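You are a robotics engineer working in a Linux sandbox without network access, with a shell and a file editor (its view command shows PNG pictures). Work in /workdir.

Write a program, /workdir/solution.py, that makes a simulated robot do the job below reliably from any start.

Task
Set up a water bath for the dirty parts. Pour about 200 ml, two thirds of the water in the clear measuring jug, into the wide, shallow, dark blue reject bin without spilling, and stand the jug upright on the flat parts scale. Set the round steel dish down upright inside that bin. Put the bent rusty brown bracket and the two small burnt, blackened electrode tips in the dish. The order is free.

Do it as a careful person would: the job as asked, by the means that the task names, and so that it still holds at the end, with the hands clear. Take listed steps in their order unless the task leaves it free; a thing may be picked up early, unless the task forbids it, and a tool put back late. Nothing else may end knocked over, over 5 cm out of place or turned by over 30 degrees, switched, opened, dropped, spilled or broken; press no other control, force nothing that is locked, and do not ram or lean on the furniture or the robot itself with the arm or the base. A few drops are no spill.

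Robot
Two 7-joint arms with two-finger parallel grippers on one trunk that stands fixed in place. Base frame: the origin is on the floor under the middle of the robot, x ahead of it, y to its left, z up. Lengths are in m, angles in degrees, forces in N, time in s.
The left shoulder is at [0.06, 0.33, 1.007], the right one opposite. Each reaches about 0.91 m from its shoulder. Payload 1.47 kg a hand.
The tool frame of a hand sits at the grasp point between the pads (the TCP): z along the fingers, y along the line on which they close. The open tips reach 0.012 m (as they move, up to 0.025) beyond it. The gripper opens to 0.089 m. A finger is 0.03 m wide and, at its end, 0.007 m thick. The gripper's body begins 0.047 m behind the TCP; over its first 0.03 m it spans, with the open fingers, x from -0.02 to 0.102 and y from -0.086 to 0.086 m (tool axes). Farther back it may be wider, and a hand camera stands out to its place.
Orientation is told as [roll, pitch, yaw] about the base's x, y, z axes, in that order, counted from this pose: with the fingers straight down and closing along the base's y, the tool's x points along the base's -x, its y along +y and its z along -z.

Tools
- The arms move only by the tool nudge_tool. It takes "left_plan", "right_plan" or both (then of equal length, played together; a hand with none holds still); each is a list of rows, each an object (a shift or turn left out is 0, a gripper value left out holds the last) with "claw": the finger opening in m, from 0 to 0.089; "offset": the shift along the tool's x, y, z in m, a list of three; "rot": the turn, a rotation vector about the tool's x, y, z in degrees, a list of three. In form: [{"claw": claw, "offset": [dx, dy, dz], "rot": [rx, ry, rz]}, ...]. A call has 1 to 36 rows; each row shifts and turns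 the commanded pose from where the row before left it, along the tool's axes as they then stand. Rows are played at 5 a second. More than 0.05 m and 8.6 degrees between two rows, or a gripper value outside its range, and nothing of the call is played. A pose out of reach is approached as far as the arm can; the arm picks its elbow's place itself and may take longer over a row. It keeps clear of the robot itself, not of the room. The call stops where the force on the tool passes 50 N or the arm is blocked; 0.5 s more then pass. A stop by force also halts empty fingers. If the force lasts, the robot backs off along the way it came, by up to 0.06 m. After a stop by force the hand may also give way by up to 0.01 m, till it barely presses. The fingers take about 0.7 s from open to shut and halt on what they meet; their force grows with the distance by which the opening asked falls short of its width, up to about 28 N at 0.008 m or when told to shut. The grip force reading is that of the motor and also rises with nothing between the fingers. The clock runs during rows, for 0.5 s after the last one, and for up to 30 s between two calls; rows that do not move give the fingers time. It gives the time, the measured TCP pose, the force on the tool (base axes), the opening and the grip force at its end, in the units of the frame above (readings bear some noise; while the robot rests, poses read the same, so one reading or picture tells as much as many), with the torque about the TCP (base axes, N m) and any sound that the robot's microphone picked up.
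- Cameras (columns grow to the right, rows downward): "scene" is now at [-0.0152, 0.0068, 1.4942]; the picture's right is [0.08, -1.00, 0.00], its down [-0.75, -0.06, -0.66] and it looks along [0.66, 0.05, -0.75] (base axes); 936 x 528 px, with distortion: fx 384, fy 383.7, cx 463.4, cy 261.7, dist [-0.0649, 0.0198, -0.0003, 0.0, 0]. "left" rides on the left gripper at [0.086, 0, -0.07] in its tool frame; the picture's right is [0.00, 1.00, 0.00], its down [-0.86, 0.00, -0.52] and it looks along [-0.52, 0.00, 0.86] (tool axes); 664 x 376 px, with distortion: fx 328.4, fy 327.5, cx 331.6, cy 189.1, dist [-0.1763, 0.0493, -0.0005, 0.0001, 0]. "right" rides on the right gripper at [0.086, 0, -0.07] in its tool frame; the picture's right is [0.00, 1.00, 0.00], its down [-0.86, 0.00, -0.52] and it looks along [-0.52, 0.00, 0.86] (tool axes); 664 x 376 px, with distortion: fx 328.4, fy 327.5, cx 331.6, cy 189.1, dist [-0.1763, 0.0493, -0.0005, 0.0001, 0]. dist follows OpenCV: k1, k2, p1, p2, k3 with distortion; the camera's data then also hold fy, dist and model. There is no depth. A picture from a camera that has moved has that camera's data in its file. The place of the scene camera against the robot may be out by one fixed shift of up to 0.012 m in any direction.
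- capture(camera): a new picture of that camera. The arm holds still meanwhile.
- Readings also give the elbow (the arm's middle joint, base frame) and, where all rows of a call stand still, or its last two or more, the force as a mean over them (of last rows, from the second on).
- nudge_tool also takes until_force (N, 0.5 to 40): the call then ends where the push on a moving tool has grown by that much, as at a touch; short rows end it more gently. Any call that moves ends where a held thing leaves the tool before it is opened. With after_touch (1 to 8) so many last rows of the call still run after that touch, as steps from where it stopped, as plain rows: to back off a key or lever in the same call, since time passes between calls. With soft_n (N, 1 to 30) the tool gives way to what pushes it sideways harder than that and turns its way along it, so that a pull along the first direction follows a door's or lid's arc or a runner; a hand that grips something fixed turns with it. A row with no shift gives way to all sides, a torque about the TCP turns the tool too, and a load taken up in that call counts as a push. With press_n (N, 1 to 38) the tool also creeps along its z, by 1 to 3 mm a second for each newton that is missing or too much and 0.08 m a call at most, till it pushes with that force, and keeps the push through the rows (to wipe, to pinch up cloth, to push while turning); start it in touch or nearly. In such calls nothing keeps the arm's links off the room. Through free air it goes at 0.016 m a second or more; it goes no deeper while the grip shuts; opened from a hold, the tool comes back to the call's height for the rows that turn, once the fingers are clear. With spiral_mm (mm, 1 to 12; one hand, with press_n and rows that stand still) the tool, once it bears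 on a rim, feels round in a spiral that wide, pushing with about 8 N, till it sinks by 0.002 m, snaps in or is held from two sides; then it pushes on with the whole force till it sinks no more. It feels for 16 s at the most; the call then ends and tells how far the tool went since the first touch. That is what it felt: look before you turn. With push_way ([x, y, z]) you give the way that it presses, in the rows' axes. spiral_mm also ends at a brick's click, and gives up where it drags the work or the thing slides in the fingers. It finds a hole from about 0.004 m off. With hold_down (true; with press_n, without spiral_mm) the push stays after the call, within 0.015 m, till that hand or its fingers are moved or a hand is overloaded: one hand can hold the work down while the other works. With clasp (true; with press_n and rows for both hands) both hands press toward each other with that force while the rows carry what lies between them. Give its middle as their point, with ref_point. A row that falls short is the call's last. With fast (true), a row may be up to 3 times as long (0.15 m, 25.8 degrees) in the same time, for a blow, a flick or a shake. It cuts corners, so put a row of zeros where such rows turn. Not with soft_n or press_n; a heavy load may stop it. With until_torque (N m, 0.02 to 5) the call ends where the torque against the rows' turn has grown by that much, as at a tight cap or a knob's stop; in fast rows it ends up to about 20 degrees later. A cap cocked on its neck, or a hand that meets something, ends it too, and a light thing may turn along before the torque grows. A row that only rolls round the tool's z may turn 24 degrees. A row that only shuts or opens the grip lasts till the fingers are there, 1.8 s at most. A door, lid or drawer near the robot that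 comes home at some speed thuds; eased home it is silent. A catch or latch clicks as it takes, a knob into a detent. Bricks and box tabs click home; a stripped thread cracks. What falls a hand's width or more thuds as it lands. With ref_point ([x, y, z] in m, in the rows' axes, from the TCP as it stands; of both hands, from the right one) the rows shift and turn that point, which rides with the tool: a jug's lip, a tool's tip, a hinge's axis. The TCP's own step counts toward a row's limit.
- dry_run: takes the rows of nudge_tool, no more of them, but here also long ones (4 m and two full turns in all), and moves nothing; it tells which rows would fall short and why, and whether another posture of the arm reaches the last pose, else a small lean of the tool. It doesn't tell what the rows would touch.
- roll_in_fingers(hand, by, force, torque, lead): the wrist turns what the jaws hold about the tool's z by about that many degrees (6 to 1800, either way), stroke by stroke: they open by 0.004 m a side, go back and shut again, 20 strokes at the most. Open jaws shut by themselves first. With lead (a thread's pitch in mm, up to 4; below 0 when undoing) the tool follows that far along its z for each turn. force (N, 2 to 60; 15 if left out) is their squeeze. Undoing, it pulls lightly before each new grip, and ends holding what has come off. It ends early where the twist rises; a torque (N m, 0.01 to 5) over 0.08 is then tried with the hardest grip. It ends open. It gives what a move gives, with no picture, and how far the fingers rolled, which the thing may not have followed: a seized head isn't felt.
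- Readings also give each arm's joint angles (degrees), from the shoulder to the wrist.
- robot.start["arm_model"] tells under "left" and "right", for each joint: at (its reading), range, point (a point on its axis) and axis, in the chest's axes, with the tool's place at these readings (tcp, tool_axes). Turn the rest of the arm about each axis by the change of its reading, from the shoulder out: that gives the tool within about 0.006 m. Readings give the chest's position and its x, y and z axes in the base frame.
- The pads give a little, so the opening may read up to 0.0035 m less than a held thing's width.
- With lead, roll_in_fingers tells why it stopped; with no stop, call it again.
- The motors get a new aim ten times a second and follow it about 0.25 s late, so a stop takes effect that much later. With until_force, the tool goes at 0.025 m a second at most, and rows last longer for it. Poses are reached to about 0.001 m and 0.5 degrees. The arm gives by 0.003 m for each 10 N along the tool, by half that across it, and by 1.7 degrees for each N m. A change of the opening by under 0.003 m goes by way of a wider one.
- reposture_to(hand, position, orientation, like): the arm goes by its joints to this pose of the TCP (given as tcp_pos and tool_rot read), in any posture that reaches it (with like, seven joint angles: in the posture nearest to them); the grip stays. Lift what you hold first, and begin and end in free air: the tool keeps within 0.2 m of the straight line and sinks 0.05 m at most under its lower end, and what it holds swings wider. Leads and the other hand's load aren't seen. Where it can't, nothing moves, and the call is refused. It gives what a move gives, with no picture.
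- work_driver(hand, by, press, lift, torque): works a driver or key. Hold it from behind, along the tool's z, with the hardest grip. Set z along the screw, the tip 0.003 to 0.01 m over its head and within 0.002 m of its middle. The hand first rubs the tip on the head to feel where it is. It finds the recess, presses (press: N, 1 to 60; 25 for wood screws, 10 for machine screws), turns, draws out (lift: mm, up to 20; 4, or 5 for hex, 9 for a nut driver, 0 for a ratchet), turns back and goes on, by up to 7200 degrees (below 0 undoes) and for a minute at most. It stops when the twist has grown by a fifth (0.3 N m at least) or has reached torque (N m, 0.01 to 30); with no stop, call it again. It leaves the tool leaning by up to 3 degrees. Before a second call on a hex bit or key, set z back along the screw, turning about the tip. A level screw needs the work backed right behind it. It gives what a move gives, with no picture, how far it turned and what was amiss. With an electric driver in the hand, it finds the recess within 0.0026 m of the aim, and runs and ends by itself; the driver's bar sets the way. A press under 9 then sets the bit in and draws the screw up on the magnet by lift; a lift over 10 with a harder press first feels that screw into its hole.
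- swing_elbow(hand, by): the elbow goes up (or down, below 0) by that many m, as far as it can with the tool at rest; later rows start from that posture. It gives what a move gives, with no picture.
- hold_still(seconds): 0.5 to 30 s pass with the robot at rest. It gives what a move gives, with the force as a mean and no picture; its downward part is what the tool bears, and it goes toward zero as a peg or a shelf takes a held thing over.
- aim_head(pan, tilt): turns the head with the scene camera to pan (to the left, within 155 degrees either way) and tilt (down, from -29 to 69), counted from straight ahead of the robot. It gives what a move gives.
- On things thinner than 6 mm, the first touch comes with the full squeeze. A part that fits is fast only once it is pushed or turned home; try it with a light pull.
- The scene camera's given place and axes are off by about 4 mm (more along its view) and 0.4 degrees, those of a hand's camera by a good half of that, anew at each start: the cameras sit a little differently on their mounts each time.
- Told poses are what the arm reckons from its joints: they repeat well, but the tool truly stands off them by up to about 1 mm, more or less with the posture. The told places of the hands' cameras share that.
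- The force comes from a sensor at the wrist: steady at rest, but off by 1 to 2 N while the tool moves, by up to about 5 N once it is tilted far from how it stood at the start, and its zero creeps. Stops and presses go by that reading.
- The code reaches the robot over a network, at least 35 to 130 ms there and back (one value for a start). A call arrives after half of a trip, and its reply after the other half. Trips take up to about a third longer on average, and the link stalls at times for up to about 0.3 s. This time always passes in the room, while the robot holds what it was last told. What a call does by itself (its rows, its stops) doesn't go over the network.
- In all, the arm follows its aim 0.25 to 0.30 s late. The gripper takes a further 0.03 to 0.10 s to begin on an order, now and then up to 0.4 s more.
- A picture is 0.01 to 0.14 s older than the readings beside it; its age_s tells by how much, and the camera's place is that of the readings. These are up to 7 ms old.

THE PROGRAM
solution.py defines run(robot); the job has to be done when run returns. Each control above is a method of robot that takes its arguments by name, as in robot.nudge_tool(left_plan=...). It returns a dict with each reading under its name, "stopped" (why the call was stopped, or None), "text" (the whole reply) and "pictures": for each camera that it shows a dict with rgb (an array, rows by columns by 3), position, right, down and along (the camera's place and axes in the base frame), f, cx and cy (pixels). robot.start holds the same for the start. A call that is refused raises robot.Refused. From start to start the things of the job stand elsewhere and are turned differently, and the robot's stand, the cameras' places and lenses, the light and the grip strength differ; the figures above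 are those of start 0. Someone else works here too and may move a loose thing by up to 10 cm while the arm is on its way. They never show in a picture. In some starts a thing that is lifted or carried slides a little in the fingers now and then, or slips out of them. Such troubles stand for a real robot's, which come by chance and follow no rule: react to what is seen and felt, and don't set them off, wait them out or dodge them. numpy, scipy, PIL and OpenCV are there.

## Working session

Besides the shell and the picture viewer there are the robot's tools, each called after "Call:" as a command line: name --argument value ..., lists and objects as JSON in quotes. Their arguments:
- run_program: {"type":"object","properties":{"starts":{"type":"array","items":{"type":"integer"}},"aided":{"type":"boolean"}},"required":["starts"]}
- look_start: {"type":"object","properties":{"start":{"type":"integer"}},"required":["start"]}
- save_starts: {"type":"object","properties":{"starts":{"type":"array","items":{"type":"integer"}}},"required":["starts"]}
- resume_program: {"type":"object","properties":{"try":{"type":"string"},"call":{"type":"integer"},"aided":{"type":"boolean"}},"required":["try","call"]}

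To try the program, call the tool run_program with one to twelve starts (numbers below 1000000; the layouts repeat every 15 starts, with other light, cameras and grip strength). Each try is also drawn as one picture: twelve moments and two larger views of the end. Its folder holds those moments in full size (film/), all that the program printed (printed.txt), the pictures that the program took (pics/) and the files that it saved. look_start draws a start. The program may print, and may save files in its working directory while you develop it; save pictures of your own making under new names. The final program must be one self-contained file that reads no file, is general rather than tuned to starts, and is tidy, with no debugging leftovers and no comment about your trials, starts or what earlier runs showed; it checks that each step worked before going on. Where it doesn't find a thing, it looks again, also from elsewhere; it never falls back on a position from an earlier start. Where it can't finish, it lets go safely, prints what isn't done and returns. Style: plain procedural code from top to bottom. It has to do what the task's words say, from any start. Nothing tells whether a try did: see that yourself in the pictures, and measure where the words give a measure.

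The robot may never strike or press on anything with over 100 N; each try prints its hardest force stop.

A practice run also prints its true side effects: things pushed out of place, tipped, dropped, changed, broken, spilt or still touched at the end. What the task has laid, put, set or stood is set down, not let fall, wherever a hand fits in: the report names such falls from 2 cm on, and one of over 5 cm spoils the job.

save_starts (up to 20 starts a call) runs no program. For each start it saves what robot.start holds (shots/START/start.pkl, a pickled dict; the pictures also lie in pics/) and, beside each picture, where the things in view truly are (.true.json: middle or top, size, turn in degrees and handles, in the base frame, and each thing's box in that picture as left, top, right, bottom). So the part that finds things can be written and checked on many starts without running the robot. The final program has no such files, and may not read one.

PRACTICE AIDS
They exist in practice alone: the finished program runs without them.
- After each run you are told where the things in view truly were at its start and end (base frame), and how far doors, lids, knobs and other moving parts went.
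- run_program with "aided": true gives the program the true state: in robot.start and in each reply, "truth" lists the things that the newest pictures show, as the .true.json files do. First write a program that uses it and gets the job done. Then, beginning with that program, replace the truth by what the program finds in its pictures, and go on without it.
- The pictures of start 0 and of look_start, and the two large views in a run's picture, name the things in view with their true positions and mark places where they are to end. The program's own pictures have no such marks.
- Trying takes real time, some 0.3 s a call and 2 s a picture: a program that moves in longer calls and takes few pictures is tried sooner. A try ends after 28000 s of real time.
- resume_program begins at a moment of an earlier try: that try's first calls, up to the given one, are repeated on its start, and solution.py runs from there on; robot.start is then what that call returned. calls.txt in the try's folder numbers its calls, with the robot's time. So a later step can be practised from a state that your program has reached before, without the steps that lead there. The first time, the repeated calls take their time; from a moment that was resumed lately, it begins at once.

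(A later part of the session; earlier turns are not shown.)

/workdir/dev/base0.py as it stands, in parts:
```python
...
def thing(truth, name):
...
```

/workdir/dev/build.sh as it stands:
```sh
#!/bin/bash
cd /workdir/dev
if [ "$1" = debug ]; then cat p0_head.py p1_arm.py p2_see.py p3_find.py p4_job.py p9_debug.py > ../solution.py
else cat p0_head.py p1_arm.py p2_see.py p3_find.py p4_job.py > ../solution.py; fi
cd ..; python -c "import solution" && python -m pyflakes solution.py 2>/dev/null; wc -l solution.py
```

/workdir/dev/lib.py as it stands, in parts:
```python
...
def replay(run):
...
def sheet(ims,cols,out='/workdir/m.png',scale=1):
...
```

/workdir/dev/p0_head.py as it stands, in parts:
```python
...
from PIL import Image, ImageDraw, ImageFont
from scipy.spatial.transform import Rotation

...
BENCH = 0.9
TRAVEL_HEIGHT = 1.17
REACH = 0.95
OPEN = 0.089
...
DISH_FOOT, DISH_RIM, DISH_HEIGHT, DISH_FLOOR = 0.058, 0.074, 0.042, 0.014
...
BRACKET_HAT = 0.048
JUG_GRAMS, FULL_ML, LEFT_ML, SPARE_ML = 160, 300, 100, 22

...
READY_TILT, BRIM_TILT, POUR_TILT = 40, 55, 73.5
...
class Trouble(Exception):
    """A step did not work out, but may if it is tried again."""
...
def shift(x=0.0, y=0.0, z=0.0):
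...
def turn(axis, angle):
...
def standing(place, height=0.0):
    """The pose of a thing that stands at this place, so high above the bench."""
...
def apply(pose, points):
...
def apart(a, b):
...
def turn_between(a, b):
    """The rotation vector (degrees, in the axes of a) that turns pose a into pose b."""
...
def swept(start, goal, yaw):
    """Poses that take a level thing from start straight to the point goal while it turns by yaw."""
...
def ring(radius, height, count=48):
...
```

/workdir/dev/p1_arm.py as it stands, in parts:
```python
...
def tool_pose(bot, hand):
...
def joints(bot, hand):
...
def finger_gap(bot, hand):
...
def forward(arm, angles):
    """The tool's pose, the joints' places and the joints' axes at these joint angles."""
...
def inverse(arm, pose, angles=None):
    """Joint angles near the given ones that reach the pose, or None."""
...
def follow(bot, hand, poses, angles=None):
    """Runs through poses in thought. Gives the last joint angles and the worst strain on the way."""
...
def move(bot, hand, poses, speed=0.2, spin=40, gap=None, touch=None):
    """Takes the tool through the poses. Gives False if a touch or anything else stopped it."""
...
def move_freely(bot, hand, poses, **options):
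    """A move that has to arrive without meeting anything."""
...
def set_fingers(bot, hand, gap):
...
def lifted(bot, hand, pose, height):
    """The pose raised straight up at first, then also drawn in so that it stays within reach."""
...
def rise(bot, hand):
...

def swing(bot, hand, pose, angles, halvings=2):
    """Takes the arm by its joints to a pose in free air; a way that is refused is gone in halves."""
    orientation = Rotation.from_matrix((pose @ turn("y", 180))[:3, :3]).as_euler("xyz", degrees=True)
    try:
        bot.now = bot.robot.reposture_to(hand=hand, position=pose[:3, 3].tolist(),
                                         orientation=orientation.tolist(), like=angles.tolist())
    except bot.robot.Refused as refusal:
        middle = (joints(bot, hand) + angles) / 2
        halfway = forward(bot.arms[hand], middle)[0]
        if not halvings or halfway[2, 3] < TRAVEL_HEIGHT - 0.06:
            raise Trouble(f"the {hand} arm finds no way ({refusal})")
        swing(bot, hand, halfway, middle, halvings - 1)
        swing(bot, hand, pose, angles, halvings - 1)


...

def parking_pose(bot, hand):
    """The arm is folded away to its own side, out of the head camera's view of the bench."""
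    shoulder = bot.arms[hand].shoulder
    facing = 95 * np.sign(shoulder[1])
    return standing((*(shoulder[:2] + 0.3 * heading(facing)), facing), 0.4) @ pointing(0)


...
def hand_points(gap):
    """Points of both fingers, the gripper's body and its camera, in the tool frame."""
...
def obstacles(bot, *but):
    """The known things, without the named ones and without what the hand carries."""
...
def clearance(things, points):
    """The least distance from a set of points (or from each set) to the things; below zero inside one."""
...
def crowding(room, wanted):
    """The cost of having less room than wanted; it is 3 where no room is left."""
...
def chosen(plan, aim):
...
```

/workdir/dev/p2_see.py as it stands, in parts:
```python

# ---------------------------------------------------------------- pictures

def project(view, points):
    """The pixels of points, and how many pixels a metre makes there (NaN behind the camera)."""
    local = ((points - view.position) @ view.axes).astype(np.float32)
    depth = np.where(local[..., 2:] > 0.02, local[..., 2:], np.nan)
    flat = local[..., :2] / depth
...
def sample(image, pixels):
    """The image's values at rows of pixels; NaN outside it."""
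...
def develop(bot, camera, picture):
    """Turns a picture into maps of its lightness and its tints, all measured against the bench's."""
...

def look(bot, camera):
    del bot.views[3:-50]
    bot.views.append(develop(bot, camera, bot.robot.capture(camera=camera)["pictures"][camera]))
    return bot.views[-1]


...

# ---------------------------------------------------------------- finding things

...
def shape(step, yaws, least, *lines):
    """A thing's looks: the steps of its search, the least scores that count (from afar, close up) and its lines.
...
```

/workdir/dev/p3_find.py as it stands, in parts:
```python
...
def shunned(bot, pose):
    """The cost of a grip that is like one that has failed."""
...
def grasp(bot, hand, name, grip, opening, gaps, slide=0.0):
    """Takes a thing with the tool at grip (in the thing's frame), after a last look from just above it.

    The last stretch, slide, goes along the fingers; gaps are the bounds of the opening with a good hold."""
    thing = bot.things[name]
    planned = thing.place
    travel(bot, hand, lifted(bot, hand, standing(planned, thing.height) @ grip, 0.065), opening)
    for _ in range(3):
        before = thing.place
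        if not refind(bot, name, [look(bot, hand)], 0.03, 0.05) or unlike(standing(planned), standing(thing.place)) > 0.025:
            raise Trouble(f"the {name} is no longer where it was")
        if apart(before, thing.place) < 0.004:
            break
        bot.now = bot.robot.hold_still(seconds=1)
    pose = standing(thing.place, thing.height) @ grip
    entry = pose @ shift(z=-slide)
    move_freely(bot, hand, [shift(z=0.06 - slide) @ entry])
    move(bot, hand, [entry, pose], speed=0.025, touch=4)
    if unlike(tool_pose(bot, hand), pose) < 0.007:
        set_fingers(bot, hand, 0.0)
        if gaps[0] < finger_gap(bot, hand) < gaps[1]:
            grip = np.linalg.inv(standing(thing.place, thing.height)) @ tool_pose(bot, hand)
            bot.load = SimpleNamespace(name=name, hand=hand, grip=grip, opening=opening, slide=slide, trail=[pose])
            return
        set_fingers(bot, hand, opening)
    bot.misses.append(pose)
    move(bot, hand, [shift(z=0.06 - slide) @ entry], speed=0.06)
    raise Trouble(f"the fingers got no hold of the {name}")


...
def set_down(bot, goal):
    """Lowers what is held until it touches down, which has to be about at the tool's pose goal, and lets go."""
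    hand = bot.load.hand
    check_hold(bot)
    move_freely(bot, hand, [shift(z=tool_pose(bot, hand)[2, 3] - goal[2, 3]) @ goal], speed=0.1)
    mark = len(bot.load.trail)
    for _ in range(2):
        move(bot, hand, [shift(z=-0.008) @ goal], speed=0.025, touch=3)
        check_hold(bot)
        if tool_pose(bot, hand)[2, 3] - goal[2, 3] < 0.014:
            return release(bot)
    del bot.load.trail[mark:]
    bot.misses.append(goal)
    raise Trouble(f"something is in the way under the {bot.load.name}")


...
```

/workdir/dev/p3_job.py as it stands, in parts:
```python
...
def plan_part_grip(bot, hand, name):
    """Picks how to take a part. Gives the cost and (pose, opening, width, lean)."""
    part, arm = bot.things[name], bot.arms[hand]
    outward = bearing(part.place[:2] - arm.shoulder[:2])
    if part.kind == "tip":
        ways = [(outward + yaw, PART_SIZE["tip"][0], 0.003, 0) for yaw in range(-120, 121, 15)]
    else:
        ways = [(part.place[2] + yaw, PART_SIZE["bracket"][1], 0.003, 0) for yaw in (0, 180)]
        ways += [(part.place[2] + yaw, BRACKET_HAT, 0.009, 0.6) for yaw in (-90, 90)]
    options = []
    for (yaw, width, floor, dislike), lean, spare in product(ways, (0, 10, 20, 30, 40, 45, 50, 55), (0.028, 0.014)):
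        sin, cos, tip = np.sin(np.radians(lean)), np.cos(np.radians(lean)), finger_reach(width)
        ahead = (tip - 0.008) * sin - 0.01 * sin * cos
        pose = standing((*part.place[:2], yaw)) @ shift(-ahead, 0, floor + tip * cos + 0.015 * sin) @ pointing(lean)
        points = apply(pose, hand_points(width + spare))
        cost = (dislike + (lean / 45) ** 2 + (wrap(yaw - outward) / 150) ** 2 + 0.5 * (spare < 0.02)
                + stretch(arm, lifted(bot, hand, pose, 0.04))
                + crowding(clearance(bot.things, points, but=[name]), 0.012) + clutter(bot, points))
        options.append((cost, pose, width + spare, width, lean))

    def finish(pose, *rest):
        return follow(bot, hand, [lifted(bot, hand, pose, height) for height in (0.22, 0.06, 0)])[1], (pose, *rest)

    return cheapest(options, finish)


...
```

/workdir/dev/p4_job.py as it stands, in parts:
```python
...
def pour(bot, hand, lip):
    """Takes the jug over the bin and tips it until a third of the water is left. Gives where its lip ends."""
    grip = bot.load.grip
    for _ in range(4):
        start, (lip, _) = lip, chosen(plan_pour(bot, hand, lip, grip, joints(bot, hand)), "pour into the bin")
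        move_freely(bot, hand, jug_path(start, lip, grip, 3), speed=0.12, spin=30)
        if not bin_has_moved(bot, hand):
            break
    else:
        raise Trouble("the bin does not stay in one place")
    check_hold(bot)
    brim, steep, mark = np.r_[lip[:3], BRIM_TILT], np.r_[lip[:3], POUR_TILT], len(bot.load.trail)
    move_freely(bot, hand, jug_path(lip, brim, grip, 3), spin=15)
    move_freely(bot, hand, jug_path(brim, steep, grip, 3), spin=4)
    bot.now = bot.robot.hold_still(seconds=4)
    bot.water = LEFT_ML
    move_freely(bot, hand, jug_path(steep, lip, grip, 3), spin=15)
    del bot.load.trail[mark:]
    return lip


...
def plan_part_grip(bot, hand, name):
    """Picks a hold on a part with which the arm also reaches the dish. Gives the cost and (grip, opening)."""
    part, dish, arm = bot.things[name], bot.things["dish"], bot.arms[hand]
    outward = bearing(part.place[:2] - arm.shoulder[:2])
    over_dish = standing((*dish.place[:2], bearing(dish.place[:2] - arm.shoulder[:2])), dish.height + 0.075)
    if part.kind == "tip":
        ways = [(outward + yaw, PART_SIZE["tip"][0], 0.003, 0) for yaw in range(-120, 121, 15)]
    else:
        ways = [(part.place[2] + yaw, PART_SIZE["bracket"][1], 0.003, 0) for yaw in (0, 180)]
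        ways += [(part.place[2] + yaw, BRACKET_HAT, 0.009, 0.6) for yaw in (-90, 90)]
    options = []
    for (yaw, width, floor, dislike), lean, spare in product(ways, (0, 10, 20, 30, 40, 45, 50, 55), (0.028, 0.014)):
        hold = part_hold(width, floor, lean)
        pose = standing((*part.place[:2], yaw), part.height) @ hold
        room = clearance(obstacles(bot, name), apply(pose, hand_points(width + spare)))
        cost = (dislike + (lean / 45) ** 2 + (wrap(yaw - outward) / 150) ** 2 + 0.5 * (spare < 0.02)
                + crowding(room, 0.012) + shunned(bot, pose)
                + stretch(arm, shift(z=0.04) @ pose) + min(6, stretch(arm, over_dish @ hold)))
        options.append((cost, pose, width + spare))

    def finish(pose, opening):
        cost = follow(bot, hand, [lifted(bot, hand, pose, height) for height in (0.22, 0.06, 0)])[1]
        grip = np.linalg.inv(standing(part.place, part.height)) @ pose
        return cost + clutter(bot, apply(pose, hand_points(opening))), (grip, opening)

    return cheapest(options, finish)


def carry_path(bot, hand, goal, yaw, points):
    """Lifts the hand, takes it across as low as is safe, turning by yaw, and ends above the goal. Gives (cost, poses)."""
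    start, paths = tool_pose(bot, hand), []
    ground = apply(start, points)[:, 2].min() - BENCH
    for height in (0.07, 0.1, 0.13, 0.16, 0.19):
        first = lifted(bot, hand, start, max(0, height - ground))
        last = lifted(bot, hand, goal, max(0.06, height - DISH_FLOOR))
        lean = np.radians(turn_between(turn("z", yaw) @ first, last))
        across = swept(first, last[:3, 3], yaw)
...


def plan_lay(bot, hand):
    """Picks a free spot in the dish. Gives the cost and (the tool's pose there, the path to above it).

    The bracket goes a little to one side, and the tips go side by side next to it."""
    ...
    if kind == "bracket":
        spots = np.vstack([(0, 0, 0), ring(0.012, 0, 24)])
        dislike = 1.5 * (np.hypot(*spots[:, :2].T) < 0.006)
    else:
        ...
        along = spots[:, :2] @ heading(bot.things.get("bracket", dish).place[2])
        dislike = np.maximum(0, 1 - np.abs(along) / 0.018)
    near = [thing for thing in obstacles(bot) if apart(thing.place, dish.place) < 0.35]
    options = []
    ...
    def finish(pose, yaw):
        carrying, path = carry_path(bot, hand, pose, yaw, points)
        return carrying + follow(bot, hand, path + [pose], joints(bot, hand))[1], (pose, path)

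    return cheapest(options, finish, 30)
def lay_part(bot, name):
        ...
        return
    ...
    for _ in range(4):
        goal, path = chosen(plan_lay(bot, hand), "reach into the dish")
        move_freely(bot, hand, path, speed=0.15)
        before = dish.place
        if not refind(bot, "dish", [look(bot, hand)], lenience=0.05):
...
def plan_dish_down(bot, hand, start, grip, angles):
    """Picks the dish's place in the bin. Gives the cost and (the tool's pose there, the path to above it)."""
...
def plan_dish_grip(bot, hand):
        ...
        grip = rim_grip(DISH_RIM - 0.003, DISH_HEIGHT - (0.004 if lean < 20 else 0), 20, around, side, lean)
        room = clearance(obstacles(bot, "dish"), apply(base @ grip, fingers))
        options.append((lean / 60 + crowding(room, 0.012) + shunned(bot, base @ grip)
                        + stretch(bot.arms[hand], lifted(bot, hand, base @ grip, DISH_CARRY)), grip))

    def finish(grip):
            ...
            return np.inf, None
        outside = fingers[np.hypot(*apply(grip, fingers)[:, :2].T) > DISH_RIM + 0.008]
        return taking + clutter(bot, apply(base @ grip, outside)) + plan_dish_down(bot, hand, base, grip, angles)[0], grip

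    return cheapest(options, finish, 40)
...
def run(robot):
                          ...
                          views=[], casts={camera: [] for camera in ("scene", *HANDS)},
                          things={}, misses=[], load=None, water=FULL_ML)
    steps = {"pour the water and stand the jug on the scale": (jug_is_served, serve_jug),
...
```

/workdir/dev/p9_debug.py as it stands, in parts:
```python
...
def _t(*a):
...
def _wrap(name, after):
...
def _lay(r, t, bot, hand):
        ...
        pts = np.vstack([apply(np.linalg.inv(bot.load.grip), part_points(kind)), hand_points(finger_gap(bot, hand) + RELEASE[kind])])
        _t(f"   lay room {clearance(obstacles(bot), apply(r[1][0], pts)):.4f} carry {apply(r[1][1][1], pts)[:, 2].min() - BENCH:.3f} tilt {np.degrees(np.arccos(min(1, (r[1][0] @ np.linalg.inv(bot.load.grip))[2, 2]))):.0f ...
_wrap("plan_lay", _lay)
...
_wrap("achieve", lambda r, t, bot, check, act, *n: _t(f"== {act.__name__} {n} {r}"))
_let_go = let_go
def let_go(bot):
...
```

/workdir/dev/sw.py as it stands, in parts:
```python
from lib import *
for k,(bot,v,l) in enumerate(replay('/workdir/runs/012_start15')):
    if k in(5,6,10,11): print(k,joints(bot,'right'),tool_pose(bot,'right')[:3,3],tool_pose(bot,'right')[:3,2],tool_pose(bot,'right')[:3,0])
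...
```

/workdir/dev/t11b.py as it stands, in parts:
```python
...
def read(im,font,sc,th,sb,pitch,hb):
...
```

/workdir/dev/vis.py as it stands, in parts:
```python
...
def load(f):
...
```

```bash
cd /workdir/dev; python - <<'EOF'
def edit(p, *pairs):
    s=open(p).read()
    for old,new in pairs:
        if isinstance(old,tuple): old=s[s.index(old[0]):s.index(old[1])]
        assert s.count(old)==1,(p,old,s.count(old))
        s=s.replace(old,new)
    open(p,'w').write(s)
open('ed.py','w').write('''def edit(p, *pairs):
    s=open(p).read()
    for old,new in pairs:
        if isinstance(old,tuple): old=s[s.index(old[0]):(s.index(old[1],s.index(old[0])) if old[1] else len(s))]
        assert s.count(old)==1,(p,old,s.count(old))
        s=s.replace(old,new)
    open(p,'w').write(s)
''')
edit('p0_head.py',
 ('TRAVEL_HEIGHT = 1.17\n','CLUTTER_HEIGHT = 0.2\nTRAVEL_HEIGHT = BENCH + 0.28\n'),
 ('160, 300, 100, 22','160, 300, 100, 16'))
edit('p1_arm.py',
 (('def swing(','def parking_pose'),'''def swing(bot, hand, pose, angles, halvings=3):
    """Takes the arm by its joints to a pose in free air. A way that dips or is refused is gone in halves."""
    middle = (joints(bot, hand) + angles) / 2
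    halfway = forward(bot.arms[hand], middle)[0]
    dip = max(0, min(tool_pose(bot, hand)[2, 3], pose[2, 3]) - halfway[2, 3])
    if dip < 0.025 or not halvings:
        orientation = Rotation.from_matrix((pose @ turn("y", 180))[:3, :3]).as_euler("xyz", degrees=True)
        try:
            bot.now = bot.robot.reposture_to(hand=hand, position=pose[:3, 3].tolist(),
                                             orientation=orientation.tolist(), like=angles.tolist())
            return
        except bot.robot.Refused:
            pass
    halfway = shift(z=dip) @ halfway
    middle = inverse(bot.arms[hand], halfway, middle)
    if middle is None or not halvings:
        raise Trouble(f"the {hand} arm finds no way")
    swing(bot, hand, halfway, middle, halvings - 1)
    swing(bot, hand, pose, angles, halvings - 1)


def travel(bot, hand, pose, gap):
    """Takes the empty hand to a pose from above, with the arm in its plain posture. Low down it feels its way."""
    rise(bot, hand)
    top, low = (max(0, level - pose[2, 3]) for level in (TRAVEL_HEIGHT, BENCH + CLUTTER_HEIGHT))
    angles = inverse(bot.arms[hand], lifted(bot, hand, pose, top))
    if angles is None:
        raise Trouble(f"the {hand} arm does not reach there")
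    swing(bot, hand, lifted(bot, hand, pose, top), angles)
    move_freely(bot, hand, [lifted(bot, hand, pose, low)], speed=0.15, gap=gap)
    if low:
        move_freely(bot, hand, [lifted(bot, hand, pose, min(0.06, low / 2)), pose], touch=8)


'''))
edit('p2_see.py',
 (('def look(','# ---------------------------------------------------------------- finding things'),'''def carve(bot, view):
    """Strikes off the space over the bench that a picture shows to be free, with bare bench behind it.

    What is left counts as clutter where it stands on the bench or juts out from something that does."""
    bot.unseen &= ~(sample(view.bench, project(view, SPACE.reshape(len(SPACE), -1, 3))[0]) > 0.5).reshape(bot.unseen.shape)
    footed = np.logical_and.accumulate(bot.unseen, axis=2)
    bot.clutter = bot.unseen & maximum_filter(footed, (7, 7, 3))


def look(bot, camera):
    view = develop(bot, camera, bot.robot.capture(camera=camera)["pictures"][camera])
    carve(bot, view)
    bot.views = bot.views[:3] + bot.views[3:][-40:] + [view]
    return view


def clutter(bot, points):
    """The cost of the points that may lie in something other than the known things."""
    cells = np.round((points - SPACE[0, 0, 0]) / CELL).astype(int)
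    inside = np.all((cells >= 0) & (cells < bot.clutter.shape), 1)
    hits = points[inside][bot.clutter[tuple(cells[inside].T)]]
    return min(4, 0.4 * np.sqrt(np.sum(clearance(bot.things.values(), hits[:, None]) > 0.025)))


'''),
 ('# ---------------------------------------------------------------- pictures\n','''# ---------------------------------------------------------------- pictures

CELL = 0.01
SPACE = np.moveaxis(np.mgrid[-0.3:1.15:CELL, -1.2:1.2:CELL, BENCH + CELL / 2:BENCH + CLUTTER_HEIGHT:CELL], 0, -1)

'''))
edit('p0_head.py',('from scipy.spatial','from scipy.ndimage import maximum_filter\nfrom scipy.spatial'))
edit('p3_find.py',("goal[2, 3] < 0.014:","goal[2, 3] < 0.021:"),
 ('''    travel(bot, hand, lifted(bot, hand, standing(planned, thing.height) @ grip, 0.065), opening)
''','''    bot.misses.append(standing(planned, thing.height) @ grip)
    travel(bot, hand, shift(z=0.065) @ bot.misses[-1], opening)
'''),
 ('''            raise Trouble(f"the {name} is no longer where it was")
        if apart(before''','''            raise Trouble(f"the {name} is no longer where it was")
        if apart(before'''),
 ('''            return
        set_fingers(bot, hand, opening)
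    bot.misses.append(pose)
''','''            del bot.misses[-1]
            return
        set_fingers(bot, hand, opening)
'''),
 ('''    move_freely(bot, hand, [shift(z=0.06 - slide) @ entry])
    move(bot, hand, [entry, pose], speed=0.025, touch=4)
''','''    move(bot, hand, [shift(z=0.06 - slide) @ entry, entry, pose], touch=4)
'''))
edit('p4_job.py',
 ('''    brim, steep, mark = np.r_[lip[:3], BRIM_TILT], np.r_[lip[:3], POUR_TILT], len(bot.load.trail)
''','''    brim, steep = np.r_[lip[:3], BRIM_TILT], np.r_[lip[:3], POUR_TILT + max(0, bot.pours - 1)]
    mark = len(bot.load.trail)
'''),
 ('    bot.water = LEFT_ML\n','    bot.water, bot.pours = LEFT_ML, bot.pours + 1\n'),
 ('things={}, misses=[], load=None, water=FULL_ML)','unseen=np.ones(SPACE.shape[:3], bool), clutter=np.zeros(SPACE.shape[:3], bool),\n                          things={}, misses=[], load=None, water=FULL_ML, pours=0)'),
 ('''        room = clearance(obstacles(bot, name), apply(pose, hand_points(width + spare)))
''','''        points = apply(pose, hand_points(width + spare))
        room = clearance(obstacles(bot, name), points)
'''),
 ('''                + crowding(room, 0.012) + shunned(bot, pose)
''','''                + crowding(room, 0.012) + clutter(bot, np.vstack([points, points + (0, 0, 0.05)])) + shunned(bot, pose)
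'''),
 ('''        grip = np.linalg.inv(standing(part.place, part.height)) @ pose
        return cost + clutter(bot, apply(pose, hand_points(opening))), (grip, opening)
''','''        return cost, (np.linalg.inv(standing(part.place, part.height)) @ pose, opening)
'''),
 (('def carry_path','def plan_lay'),'''def plan_carry(bot, hand, goal, yaw, points):
    """Picks the lowest safe way to above the goal, turning by yaw. Gives the cost and (poses, whether all is free)."""
    start, options = tool_pose(bot, hand), []
    ground = apply(start, points)[:, 2].min() - BENCH
    for height in (0.07, 0.1, 0.13, 0.16, 0.19):
        first = lifted(bot, hand, start, max(0, height - ground))
        last = lifted(bot, hand, goal, max(0.06, height - DISH_FLOOR))
        lean = np.radians(turn_between(turn("z", yaw) @ first, last))
        across = swept(first, last[:3, 3], yaw)
        for k, pose in enumerate(across):
            pose[:3, :3] = pose[:3, :3] @ cv2.Rodrigues(lean * (k + 1) / len(across))[0]
        passed = np.vstack([apply(pose, points) for pose in [first] + across])
        risk = 2 * crowding(clearance(obstacles(bot), passed), 0.02) + clutter(bot, passed) / 2
        path = [shift(z=max(0, 0.05 - ground)) @ start, first, *across, shift(z=0.06) @ goal]
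        options.append((6 * height + risk, (path, risk < 0.1)))
    return min(options, key=lambda option: option[0])


'''),
 ('''    """Picks a free spot in the dish. Gives the cost and (the tool's pose there, the path to above it).
''','''    """Picks a free spot in the dish. Gives the cost and (the tool's pose there, the way, whether that is free).
'''),
 ('ring(0.012, 0, 24)])','ring(0.015, 0, 24)])'),
 ('''        dislike = np.maximum(0, 1 - np.abs(along) / 0.018)
''','''        first = not any(thing.kind == "tip" and thing.on == "dish" for thing in obstacles(bot))
        dislike = first * 2.5 * np.maximum(0, 1 - np.abs(along) / 0.022)
'''),
 ('''        carrying, path = carry_path(bot, hand, pose, yaw, points)
        return carrying + follow(bot, hand, path + [pose], joints(bot, hand))[1], (pose, path)
''','''        carrying, (path, free) = plan_carry(bot, hand, pose, yaw, points)
        return carrying + follow(bot, hand, path + [pose], joints(bot, hand))[1], (pose, path, free)
'''),
 ('''        goal, path = chosen(plan_lay(bot, hand), "reach into the dish")
        move_freely(bot, hand, path, speed=0.15)
''','''        goal, path, free = chosen(plan_lay(bot, hand), "reach into the dish")
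        move_freely(bot, hand, path, speed=0.15, touch=None if free else 10)
'''),
 ('''        room = clearance(obstacles(bot, "dish"), apply(base @ grip, fingers))
        options.append((lean / 60 + crowding(room, 0.012) + shunned(bot, base @ grip)
''','''        points = apply(base @ grip, fingers)
        options.append((lean / 60 + crowding(clearance(obstacles(bot, "dish"), points), 0.012)
                        + clutter(bot, points) / 2 + shunned(bot, base @ grip)
'''),
 ('''        outside = fingers[np.hypot(*apply(grip, fingers)[:, :2].T) > DISH_RIM + 0.008]
        return taking + clutter(bot, apply(base @ grip, outside)) + plan_dish_down(bot, hand, base, grip, angles)[0], grip
''','''        return taking + plan_dish_down(bot, hand, base, grip, angles)[0], grip
'''))
edit('p9_debug.py',
 ('''    del bot.views[3:-50]
    bot.views.append(develop(bot, camera, r["pictures"][camera]))
''','''    view = develop(bot, camera, r["pictures"][camera]); carve(bot, view)
    bot.views = bot.views[:3] + bot.views[3:][-40:] + [view]
'''),
 ('''f"   lay room {''','''f"   lay free {r[1][2]} room {'''),
 ('_let_go = let_go','''_wrap("set_fingers", lambda r, t, bot, hand, gap: gap or _t("   shut", finger_gap(bot, hand)))
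_let_go = let_go'''))
EOF
./build.sh debug; cat > carve3.py <<'EOF'
from lib import *
ims=[]
for a in sys.argv[1:]:
    run,upto=a.split(':'); 
    for k,(bot,v,l) in enumerate(replay(glob.glob('/workdir/runs/'+run+'*')[0])):
        if k==0: bot.unseen=np.ones(SPACE.shape[:3],bool)
        t=time.time(); carve(bot,v); t=time.time()-t
        if k==1: first=v
        if k>=int(upto): break
    print(t)
    top=(bot.clutter*(np.arange(20)+1)).max(2)[50:141,100:211][::-1,::-1]
    im=cv2.resize(cv2.applyColorMap(np.uint8(top/20*255),cv2.COLORMAP_JET)[...,::-1],None,fx=4,fy=4,interpolation=cv2.INTER_NEAREST)
    X,Y=np.meshgrid(np.arange(1.105,0.195,-0.0025),np.arange(0.905,-0.205,-0.0025),indexing='ij')
    px=project(first,np.dstack([X,Y,np.full_like(X,0.9)]))[0]
    ims+= [cv2.remap(first.rgb,np.nan_to_num(px),None,cv2.INTER_LINEAR),im]
sheet(ims,4,scale=0.9)
EOF
python carve3.py 012_start22:13 012_start24:13 012_start27:13 012_start29:13
```

```text
1413 solution.py
0.024751663208007812
0.02625250816345215
0.025577306747436523
0.027574777603149414
```

View /workdir/m.png

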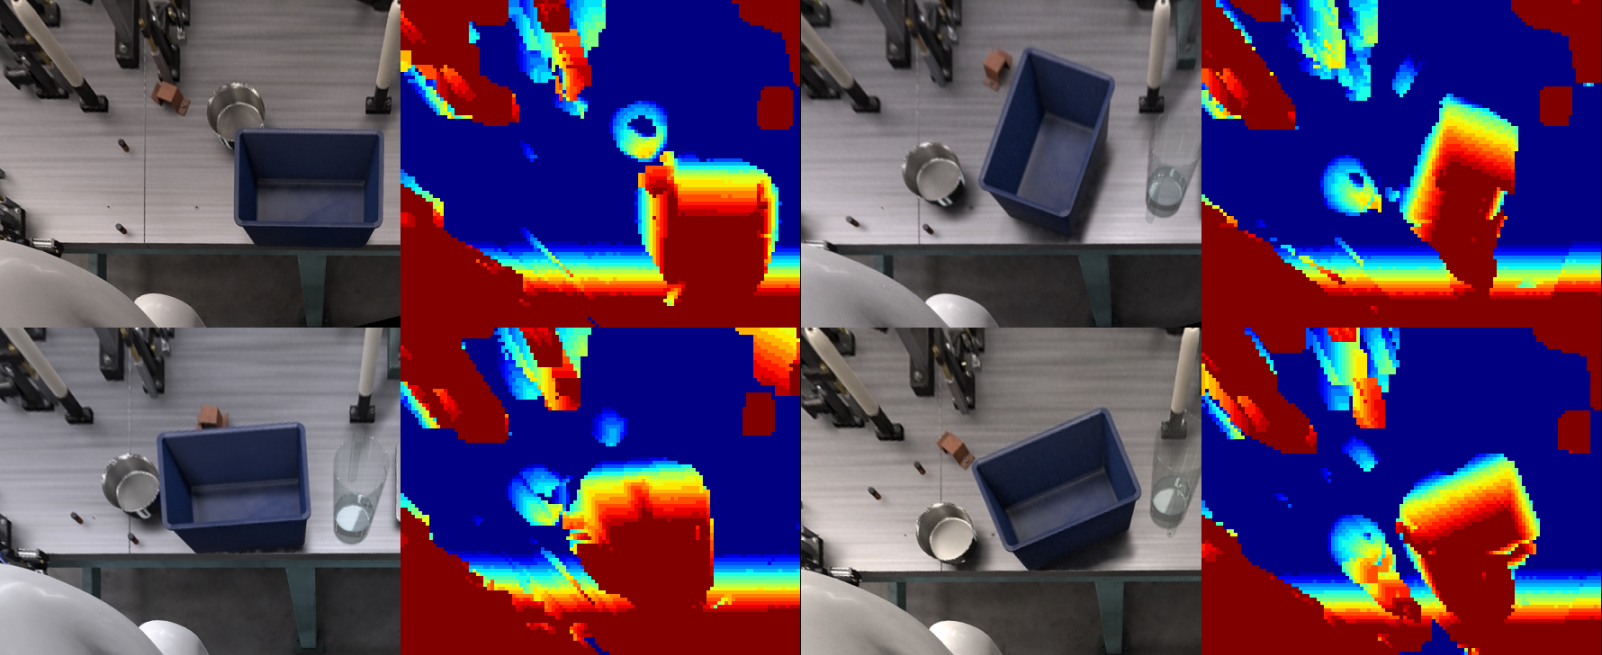

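```bash
cd /workdir/dev; python - <<'EOF'
from ed import edit
edit('p2_see.py',
 (('def carve(','def look('),'''def carve(bot, view):
    """Strikes off the space over the bench that a picture shows to be free, with bare bench or the bin behind it.

    What is left counts as clutter where it stands on the bench or juts out from something that does."""
    backdrop = view.bench + cv2.erode(np.float32((view.blue - view.red > 0.2) & ~view.hidden), np.ones((7, 7)))
    bot.unseen &= ~(sample(backdrop, project(view, SPACE.reshape(len(SPACE), -1, 3))[0]) > 0.5).reshape(bot.unseen.shape)
    footed = np.logical_and.accumulate(bot.unseen, axis=2)
    bot.clutter = bot.unseen & maximum_filter(footed, (7, 7, 3))


'''))
EOF
./build.sh debug; python carve3.py 012_start22:13 012_start24:13 012_start27:13 012_start29:13
```

```text
1414 solution.py
0.02556467056274414
0.026883363723754883
0.02960205078125
0.02617621421813965
```

View /workdir/m.png

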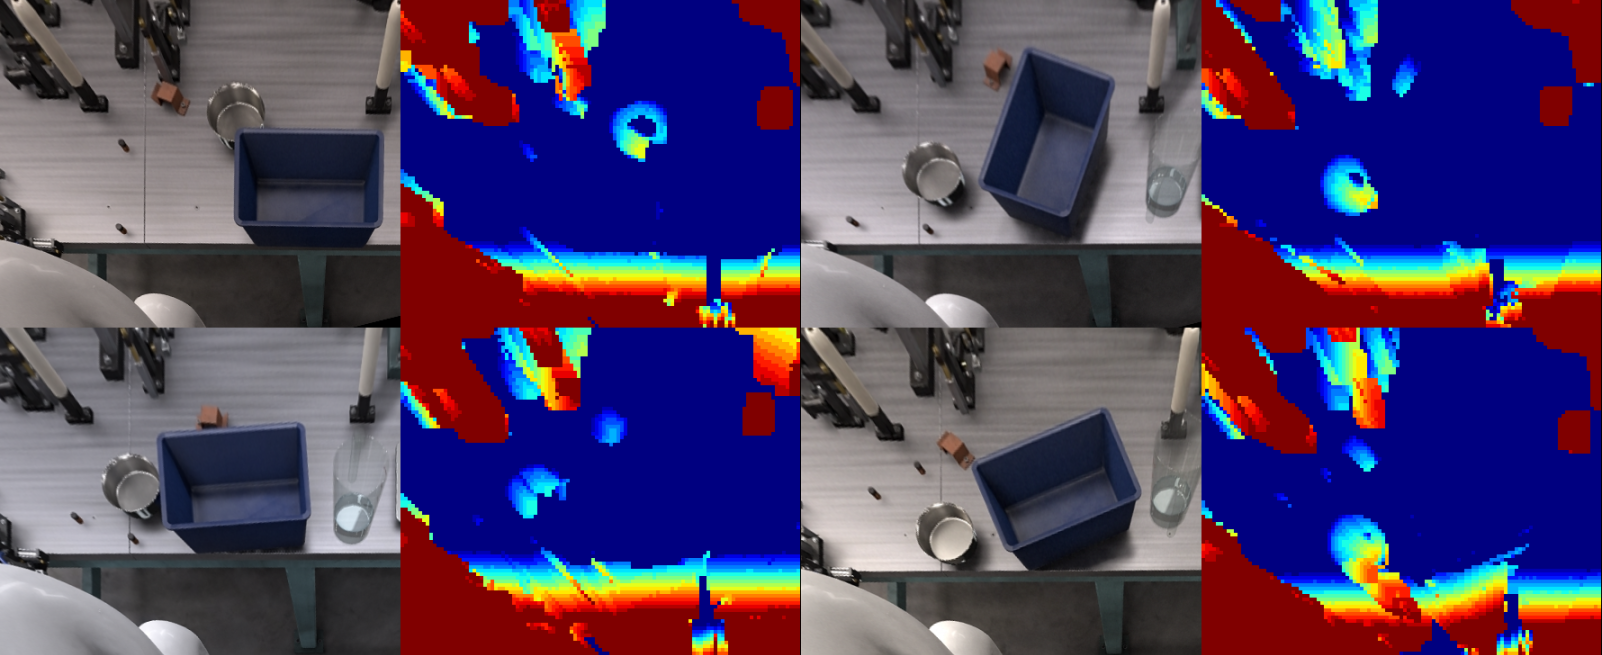

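Call:
run_program --starts '[22,27,30,32,33,34,35,36]' --aided true

```text
start 22: the program ran to its end; ended at 337 s after 202 calls; force stops 0; side effects: none; picture: runs/013_start22/film.png
truly, at the start (base frame, m): measuring jug middle [0.517, -0.33, 0.972], turned -164.0 degrees; blue reject bin middle [0.512, 0.05, 0.95], turned 180.0 degrees; parts scale pan top [0.592, -0.544, 0.918], turned 90.0 degrees; steel parts dish middle [0.739, 0.242, 0.921], turned -123.0 degrees; reject bin top [0.512, 0.05, 0.904], turned 180.0 degrees; bent rusty bracket middle [0.819, 0.434, 0.911], turned 68.0 degrees; burnt electrode tip middle [0.462, 0.566, 0.909], turned 140.0 degrees; burnt electrode tip middle [0.689, 0.56, 0.909], turned 55.0 degrees
truly, at the end (base frame, m): measuring jug middle [0.592, -0.561, 0.99], turned -82.0 degrees; blue reject bin middle [0.512, 0.05, 0.95], turned 180.0 degrees; parts scale pan top [0.592, -0.544, 0.918], turned 90.0 degrees; steel parts dish middle [0.517, 0.074, 0.925], turned -117.0 degrees; reject bin top [0.512, 0.05, 0.904], turned 180.0 degrees; bent rusty bracket middle [0.512, 0.083, 0.929], turned 52.0 degrees; burnt electrode tip middle [0.558, 0.076, 0.927], turned 112.0 degrees; burnt electrode tip middle [0.535, 0.045, 0.927], turned 1.0 degrees
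truly, parts that move: parts scale tare button slides from 0 (shut) to 2 (open) mm: -0 at the start, -0 to -0 on the way, -0 at the end
The water bath is set up.
clock 337.3 pictures 38 water 98

start 27: the program ran to its end; ended at 414 s after 251 calls; force stops 0; side effects: none; picture: runs/013_start27/film.png
truly, at the start (base frame, m): measuring jug middle [0.565, -0.055, 0.972], turned 2.0 degrees; blue reject bin middle [0.579, 0.231, 0.95], turned -176.0 degrees; parts scale pan top [0.642, -0.259, 0.918], turned 90.0 degrees; steel parts dish middle [0.63, 0.521, 0.921], turned 90.0 degrees; reject bin top [0.579, 0.231, 0.904], turned -176.0 degrees; bent rusty bracket middle [0.835, 0.328, 0.911], turned -95.0 degrees; burnt electrode tip middle [0.57, 0.697, 0.909], turned 150.0 degrees; burnt electrode tip middle [0.513, 0.542, 0.909], turned -65.0 degrees
truly, at the end (base frame, m): measuring jug middle [0.66, -0.263, 0.99], turned -4.0 degrees; blue reject bin middle [0.579, 0.231, 0.95], turned -176.0 degrees; parts scale pan top [0.642, -0.259, 0.918], turned 90.0 degrees; steel parts dish middle [0.58, 0.207, 0.925], turned 20.0 degrees; reject bin top [0.579, 0.231, 0.904], turned -176.0 degrees; bent rusty bracket middle [0.576, 0.217, 0.929], turned -164.0 degrees; burnt electrode tip middle [0.606, 0.184, 0.927], turned 35.0 degrees; burnt electrode tip middle [0.571, 0.174, 0.927], turned -164.0 degrees
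truly, parts that move: parts scale tare button slides from 0 (shut) to 2 (open) mm: -0 at the start, -0 to -0 on the way, -0 at the end
The water bath is set up.
clock 414.4 pictures 49 water 92

start 30: the program ran to its end; ended at 328 s after 200 calls; force stops 0; side effects: none; picture: runs/013_start30/film.png
truly, at the start (base frame, m): measuring jug middle [0.67, -0.281, 0.972], turned 46.0 degrees; blue reject bin middle [0.659, -0.05, 0.95], turned -89.0 degrees; parts scale pan top [0.642, -0.5, 0.918], turned 90.0 degrees; steel parts dish middle [0.749, 0.303, 0.921], turned -133.0 degrees; reject bin top [0.659, -0.05, 0.904], turned -89.0 degrees; bent rusty bracket middle [0.569, 0.41, 0.911], turned 8.0 degrees; burnt electrode tip middle [0.747, 0.446, 0.909], turned 48.0 degrees; burnt electrode tip middle [0.724, 0.506, 0.909], turned -165.0 degrees; parts scale middle [0.66, -0.5, 0.909], turned 90.0 degrees
truly, at the end (base frame, m): measuring jug middle [0.647, -0.482, 0.99], turned 65.0 degrees; blue reject bin middle [0.659, -0.05, 0.95], turned -89.0 degrees; parts scale pan top [0.642, -0.5, 0.918], turned 90.0 degrees; steel parts dish middle [0.686, -0.053, 0.925], turned 172.0 degrees; reject bin top [0.659, -0.05, 0.904], turned -89.0 degrees; bent rusty bracket middle [0.697, -0.04, 0.929], turned -45.0 degrees; burnt electrode tip middle [0.676, -0.093, 0.927], turned -69.0 degrees; burnt electrode tip middle [0.654, -0.069, 0.927], turned 139.0 degrees
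truly, parts that move: parts scale tare button slides from 0 (shut) to 2 (open) mm: -0 at the start, -0 to -0 on the way, -0 at the end
The water bath is set up.
clock 328.4 pictures 38 water 97

start 32: the program ran to its end; ended at 385 s after 229 calls; force stops 0; side effects: none; picture: runs/013_start32/film.png
truly, at the start (base frame, m): measuring jug middle [0.58, -0.247, 0.972], turned 168.0 degrees; blue reject bin middle [0.671, 0.101, 0.95], turned 110.0 degrees; parts scale pan top [0.642, -0.43, 0.918], turned 90.0 degrees; steel parts dish middle [0.63, 0.35, 0.921], turned 90.0 degrees; reject bin top [0.671, 0.101, 0.904], turned 110.0 degrees; bent rusty bracket middle [0.817, 0.386, 0.911], turned 47.0 degrees; burnt electrode tip middle [0.702, 0.45, 0.909], turned 10.0 degrees; burnt electrode tip middle [0.641, 0.666, 0.909], turned 142.0 degrees
truly, at the end (base frame, m): measuring jug middle [0.64, -0.412, 0.99], turned 87.0 degrees; blue reject bin middle [0.671, 0.101, 0.95], turned 110.0 degrees; parts scale pan top [0.642, -0.43, 0.918], turned 90.0 degrees; steel parts dish middle [0.72, 0.115, 0.925], turned 48.0 degrees; reject bin top [0.671, 0.101, 0.904], turned 110.0 degrees; bent rusty bracket middle [0.719, 0.128, 0.929], turned 0.0 degrees; burnt electrode tip middle [0.736, 0.084, 0.927], turned -80.0 degrees; burnt electrode tip middle [0.702, 0.089, 0.927], turned 35.0 degrees
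truly, parts that move: parts scale tare button slides from 0 (shut) to 2 (open) mm: -0 at the start, -0 to -0 on the way, -0 at the end
Trouble: the fingers got no hold of the first tip.
The water bath is set up.
clock 385.1 pictures 42 water 93

start 33: the program ran to its end; ended at 349 s after 203 calls; force stops 0; side effects: none; picture: runs/013_start33/film.png
truly, at the start (base frame, m): measuring jug middle [0.561, -0.34, 0.972], turned -1.0 degrees; blue reject bin middle [0.641, -0.109, 0.95], turned -108.0 degrees; parts scale pan top [0.642, -0.561, 0.918], turned 90.0 degrees; steel parts dish middle [0.609, 0.22, 0.921], turned -106.0 degrees; reject bin top [0.641, -0.109, 0.904], turned -108.0 degrees; bent rusty bracket middle [0.829, 0.16, 0.911], turned -174.0 degrees; burnt electrode tip middle [0.749, 0.42, 0.909], turned 81.0 degrees; burnt electrode tip middle [0.55, 0.581, 0.909], turned 43.0 degrees
truly, at the end (base frame, m): measuring jug middle [0.653, -0.548, 0.99], turned 38.0 degrees; blue reject bin middle [0.641, -0.109, 0.95], turned -108.0 degrees; parts scale pan top [0.642, -0.561, 0.918], turned 90.0 degrees; steel parts dish middle [0.692, -0.122, 0.925], turned -51.0 degrees; reject bin top [0.641, -0.109, 0.904], turned -108.0 degrees; bent rusty bracket middle [0.687, -0.112, 0.929], turned -118.0 degrees; burnt electrode tip middle [0.71, -0.156, 0.927], turned -98.0 degrees; burnt electrode tip middle [0.731, -0.124, 0.927], turned 9.0 degrees
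truly, parts that move: parts scale tare button slides from 0 (shut) to 2 (open) mm: -0 at the start, -0 to -0 on the way, -0 at the end
Trouble: the left hand was stopped in row 32 (left hand): the held thing left the tool; the commanded pose is now the measured one.
The water bath is set up.
clock 348.6 pictures 39 water 94

start 34: the program ran to its end; ended at 442 s after 263 calls; force stops 0; side effects: none; picture: runs/013_start34/film.png
truly, at the start (base frame, m): measuring jug middle [0.662, -0.104, 0.972], turned 15.0 degrees; blue reject bin middle [0.692, 0.218, 0.95], turned 89.0 degrees; parts scale pan top [0.692, -0.328, 0.918], turned 90.0 degrees; steel parts dish middle [0.613, 0.465, 0.921], turned 3.0 degrees; reject bin top [0.692, 0.218, 0.904], turned 89.0 degrees; bent rusty bracket middle [0.796, 0.459, 0.911], turned -153.0 degrees; burnt electrode tip middle [0.642, 0.581, 0.909], turned -107.0 degrees; burnt electrode tip middle [0.611, 0.762, 0.909], turned 160.0 degrees
truly, at the end (base frame, m): measuring jug middle [0.707, -0.332, 0.99], turned -12.0 degrees; blue reject bin middle [0.692, 0.218, 0.95], turned 89.0 degrees; parts scale pan top [0.692, -0.328, 0.918], turned 90.0 degrees; steel parts dish middle [0.724, 0.22, 0.925], turned 68.0 degrees; reject bin top [0.692, 0.218, 0.904], turned 89.0 degrees; bent rusty bracket middle [0.734, 0.229, 0.929], turned -44.0 degrees; burnt electrode tip middle [0.697, 0.202, 0.927], turned 25.0 degrees; burnt electrode tip middle [0.725, 0.178, 0.927], turned 160.0 degrees
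truly, parts that move: parts scale tare button slides from 0 (shut) to 2 (open) mm: -0 at the start, -0 to -0 on the way, -0 at the end
Trouble: the bin does not stay in one place.
Trouble: the left arm does not reach there.
The water bath is set up.
clock 442.4 pictures 50 water 89

start 35: the program ran to its end; ended at 354 s after 209 calls; force stops 0; side effects: none; picture: runs/013_start35/film.png
truly, at the start (base frame, m): measuring jug middle [0.503, -0.261, 0.972], turned -179.0 degrees; blue reject bin middle [0.59, 0.012, 0.95], turned -96.0 degrees; parts scale pan top [0.554, -0.43, 0.918], turned 90.0 degrees; steel parts dish middle [0.614, 0.355, 0.921], turned -76.0 degrees; reject bin top [0.59, 0.012, 0.904], turned -96.0 degrees; bent rusty bracket middle [0.818, 0.421, 0.911], turned 64.0 degrees; burnt electrode tip middle [0.444, 0.364, 0.909], turned 70.0 degrees; burnt electrode tip middle [0.462, 0.671, 0.909], turned -9.0 degrees
truly, at the end (base frame, m): measuring jug middle [0.553, -0.414, 0.99], turned 103.0 degrees; blue reject bin middle [0.59, 0.012, 0.95], turned -96.0 degrees; parts scale pan top [0.554, -0.43, 0.918], turned 90.0 degrees; steel parts dish middle [0.616, 0.005, 0.925], turned 128.0 degrees; reject bin top [0.59, 0.012, 0.904], turned -96.0 degrees; bent rusty bracket middle [0.634, 0.002, 0.929], turned -95.0 degrees; burnt electrode tip middle [0.592, 0.023, 0.927], turned -148.0 degrees; burnt electrode tip middle [0.592, -0.016, 0.927], turned 137.0 degrees
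truly, parts that move: parts scale tare button slides from 0 (shut) to 2 (open) mm: -0 at the start, -0 to -0 on the way, -0 at the end
The water bath is set up.
clock 353.9 pictures 40 water 95

start 36: the program ran to its end; ended at 432 s after 259 calls; force stops 0; side effects: none; picture: runs/013_start36/film.png
truly, at the start (base frame, m): measuring jug middle [0.652, -0.186, 0.972], turned 39.0 degrees; blue reject bin middle [0.671, 0.101, 0.95], turned -4.0 degrees; parts scale pan top [0.692, -0.402, 0.918], turned 90.0 degrees; steel parts dish middle [0.673, 0.409, 0.921], turned -22.0 degrees; reject bin top [0.671, 0.101, 0.904], turned -4.0 degrees; bent rusty bracket middle [0.875, 0.327, 0.911], turned -176.0 degrees; burnt electrode tip middle [0.563, 0.717, 0.909], turned -161.0 degrees; burnt electrode tip middle [0.691, 0.579, 0.909], turned 6.0 degrees; parts scale middle [0.71, -0.402, 0.909], turned 90.0 degrees
truly, at the end (base frame, m): measuring jug middle [0.692, -0.382, 0.99], turned 81.0 degrees; blue reject bin middle [0.671, 0.101, 0.95], turned -4.0 degrees; parts scale pan top [0.692, -0.402, 0.918], turned 90.0 degrees; steel parts dish middle [0.673, 0.078, 0.925], turned -20.0 degrees; reject bin top [0.671, 0.101, 0.904], turned -4.0 degrees; bent rusty bracket middle [0.672, 0.091, 0.929], turned -174.0 degrees; burnt electrode tip middle [0.667, 0.045, 0.927], turned 156.0 degrees; burnt electrode tip middle [0.698, 0.056, 0.926], turned 20.0 degrees
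truly, parts that move: parts scale tare button slides from 0 (shut) to 2 (open) mm: -0 at the start, -0 to -0 on the way, -0 at the end
Trouble: the fingers got no hold of the first tip.
Trouble: the left hand was stopped in row 12 (left hand): the held thing left the tool; the commanded pose is now the measured one.
The water bath is set up.
clock 432.4 pictures 49 water 90
```

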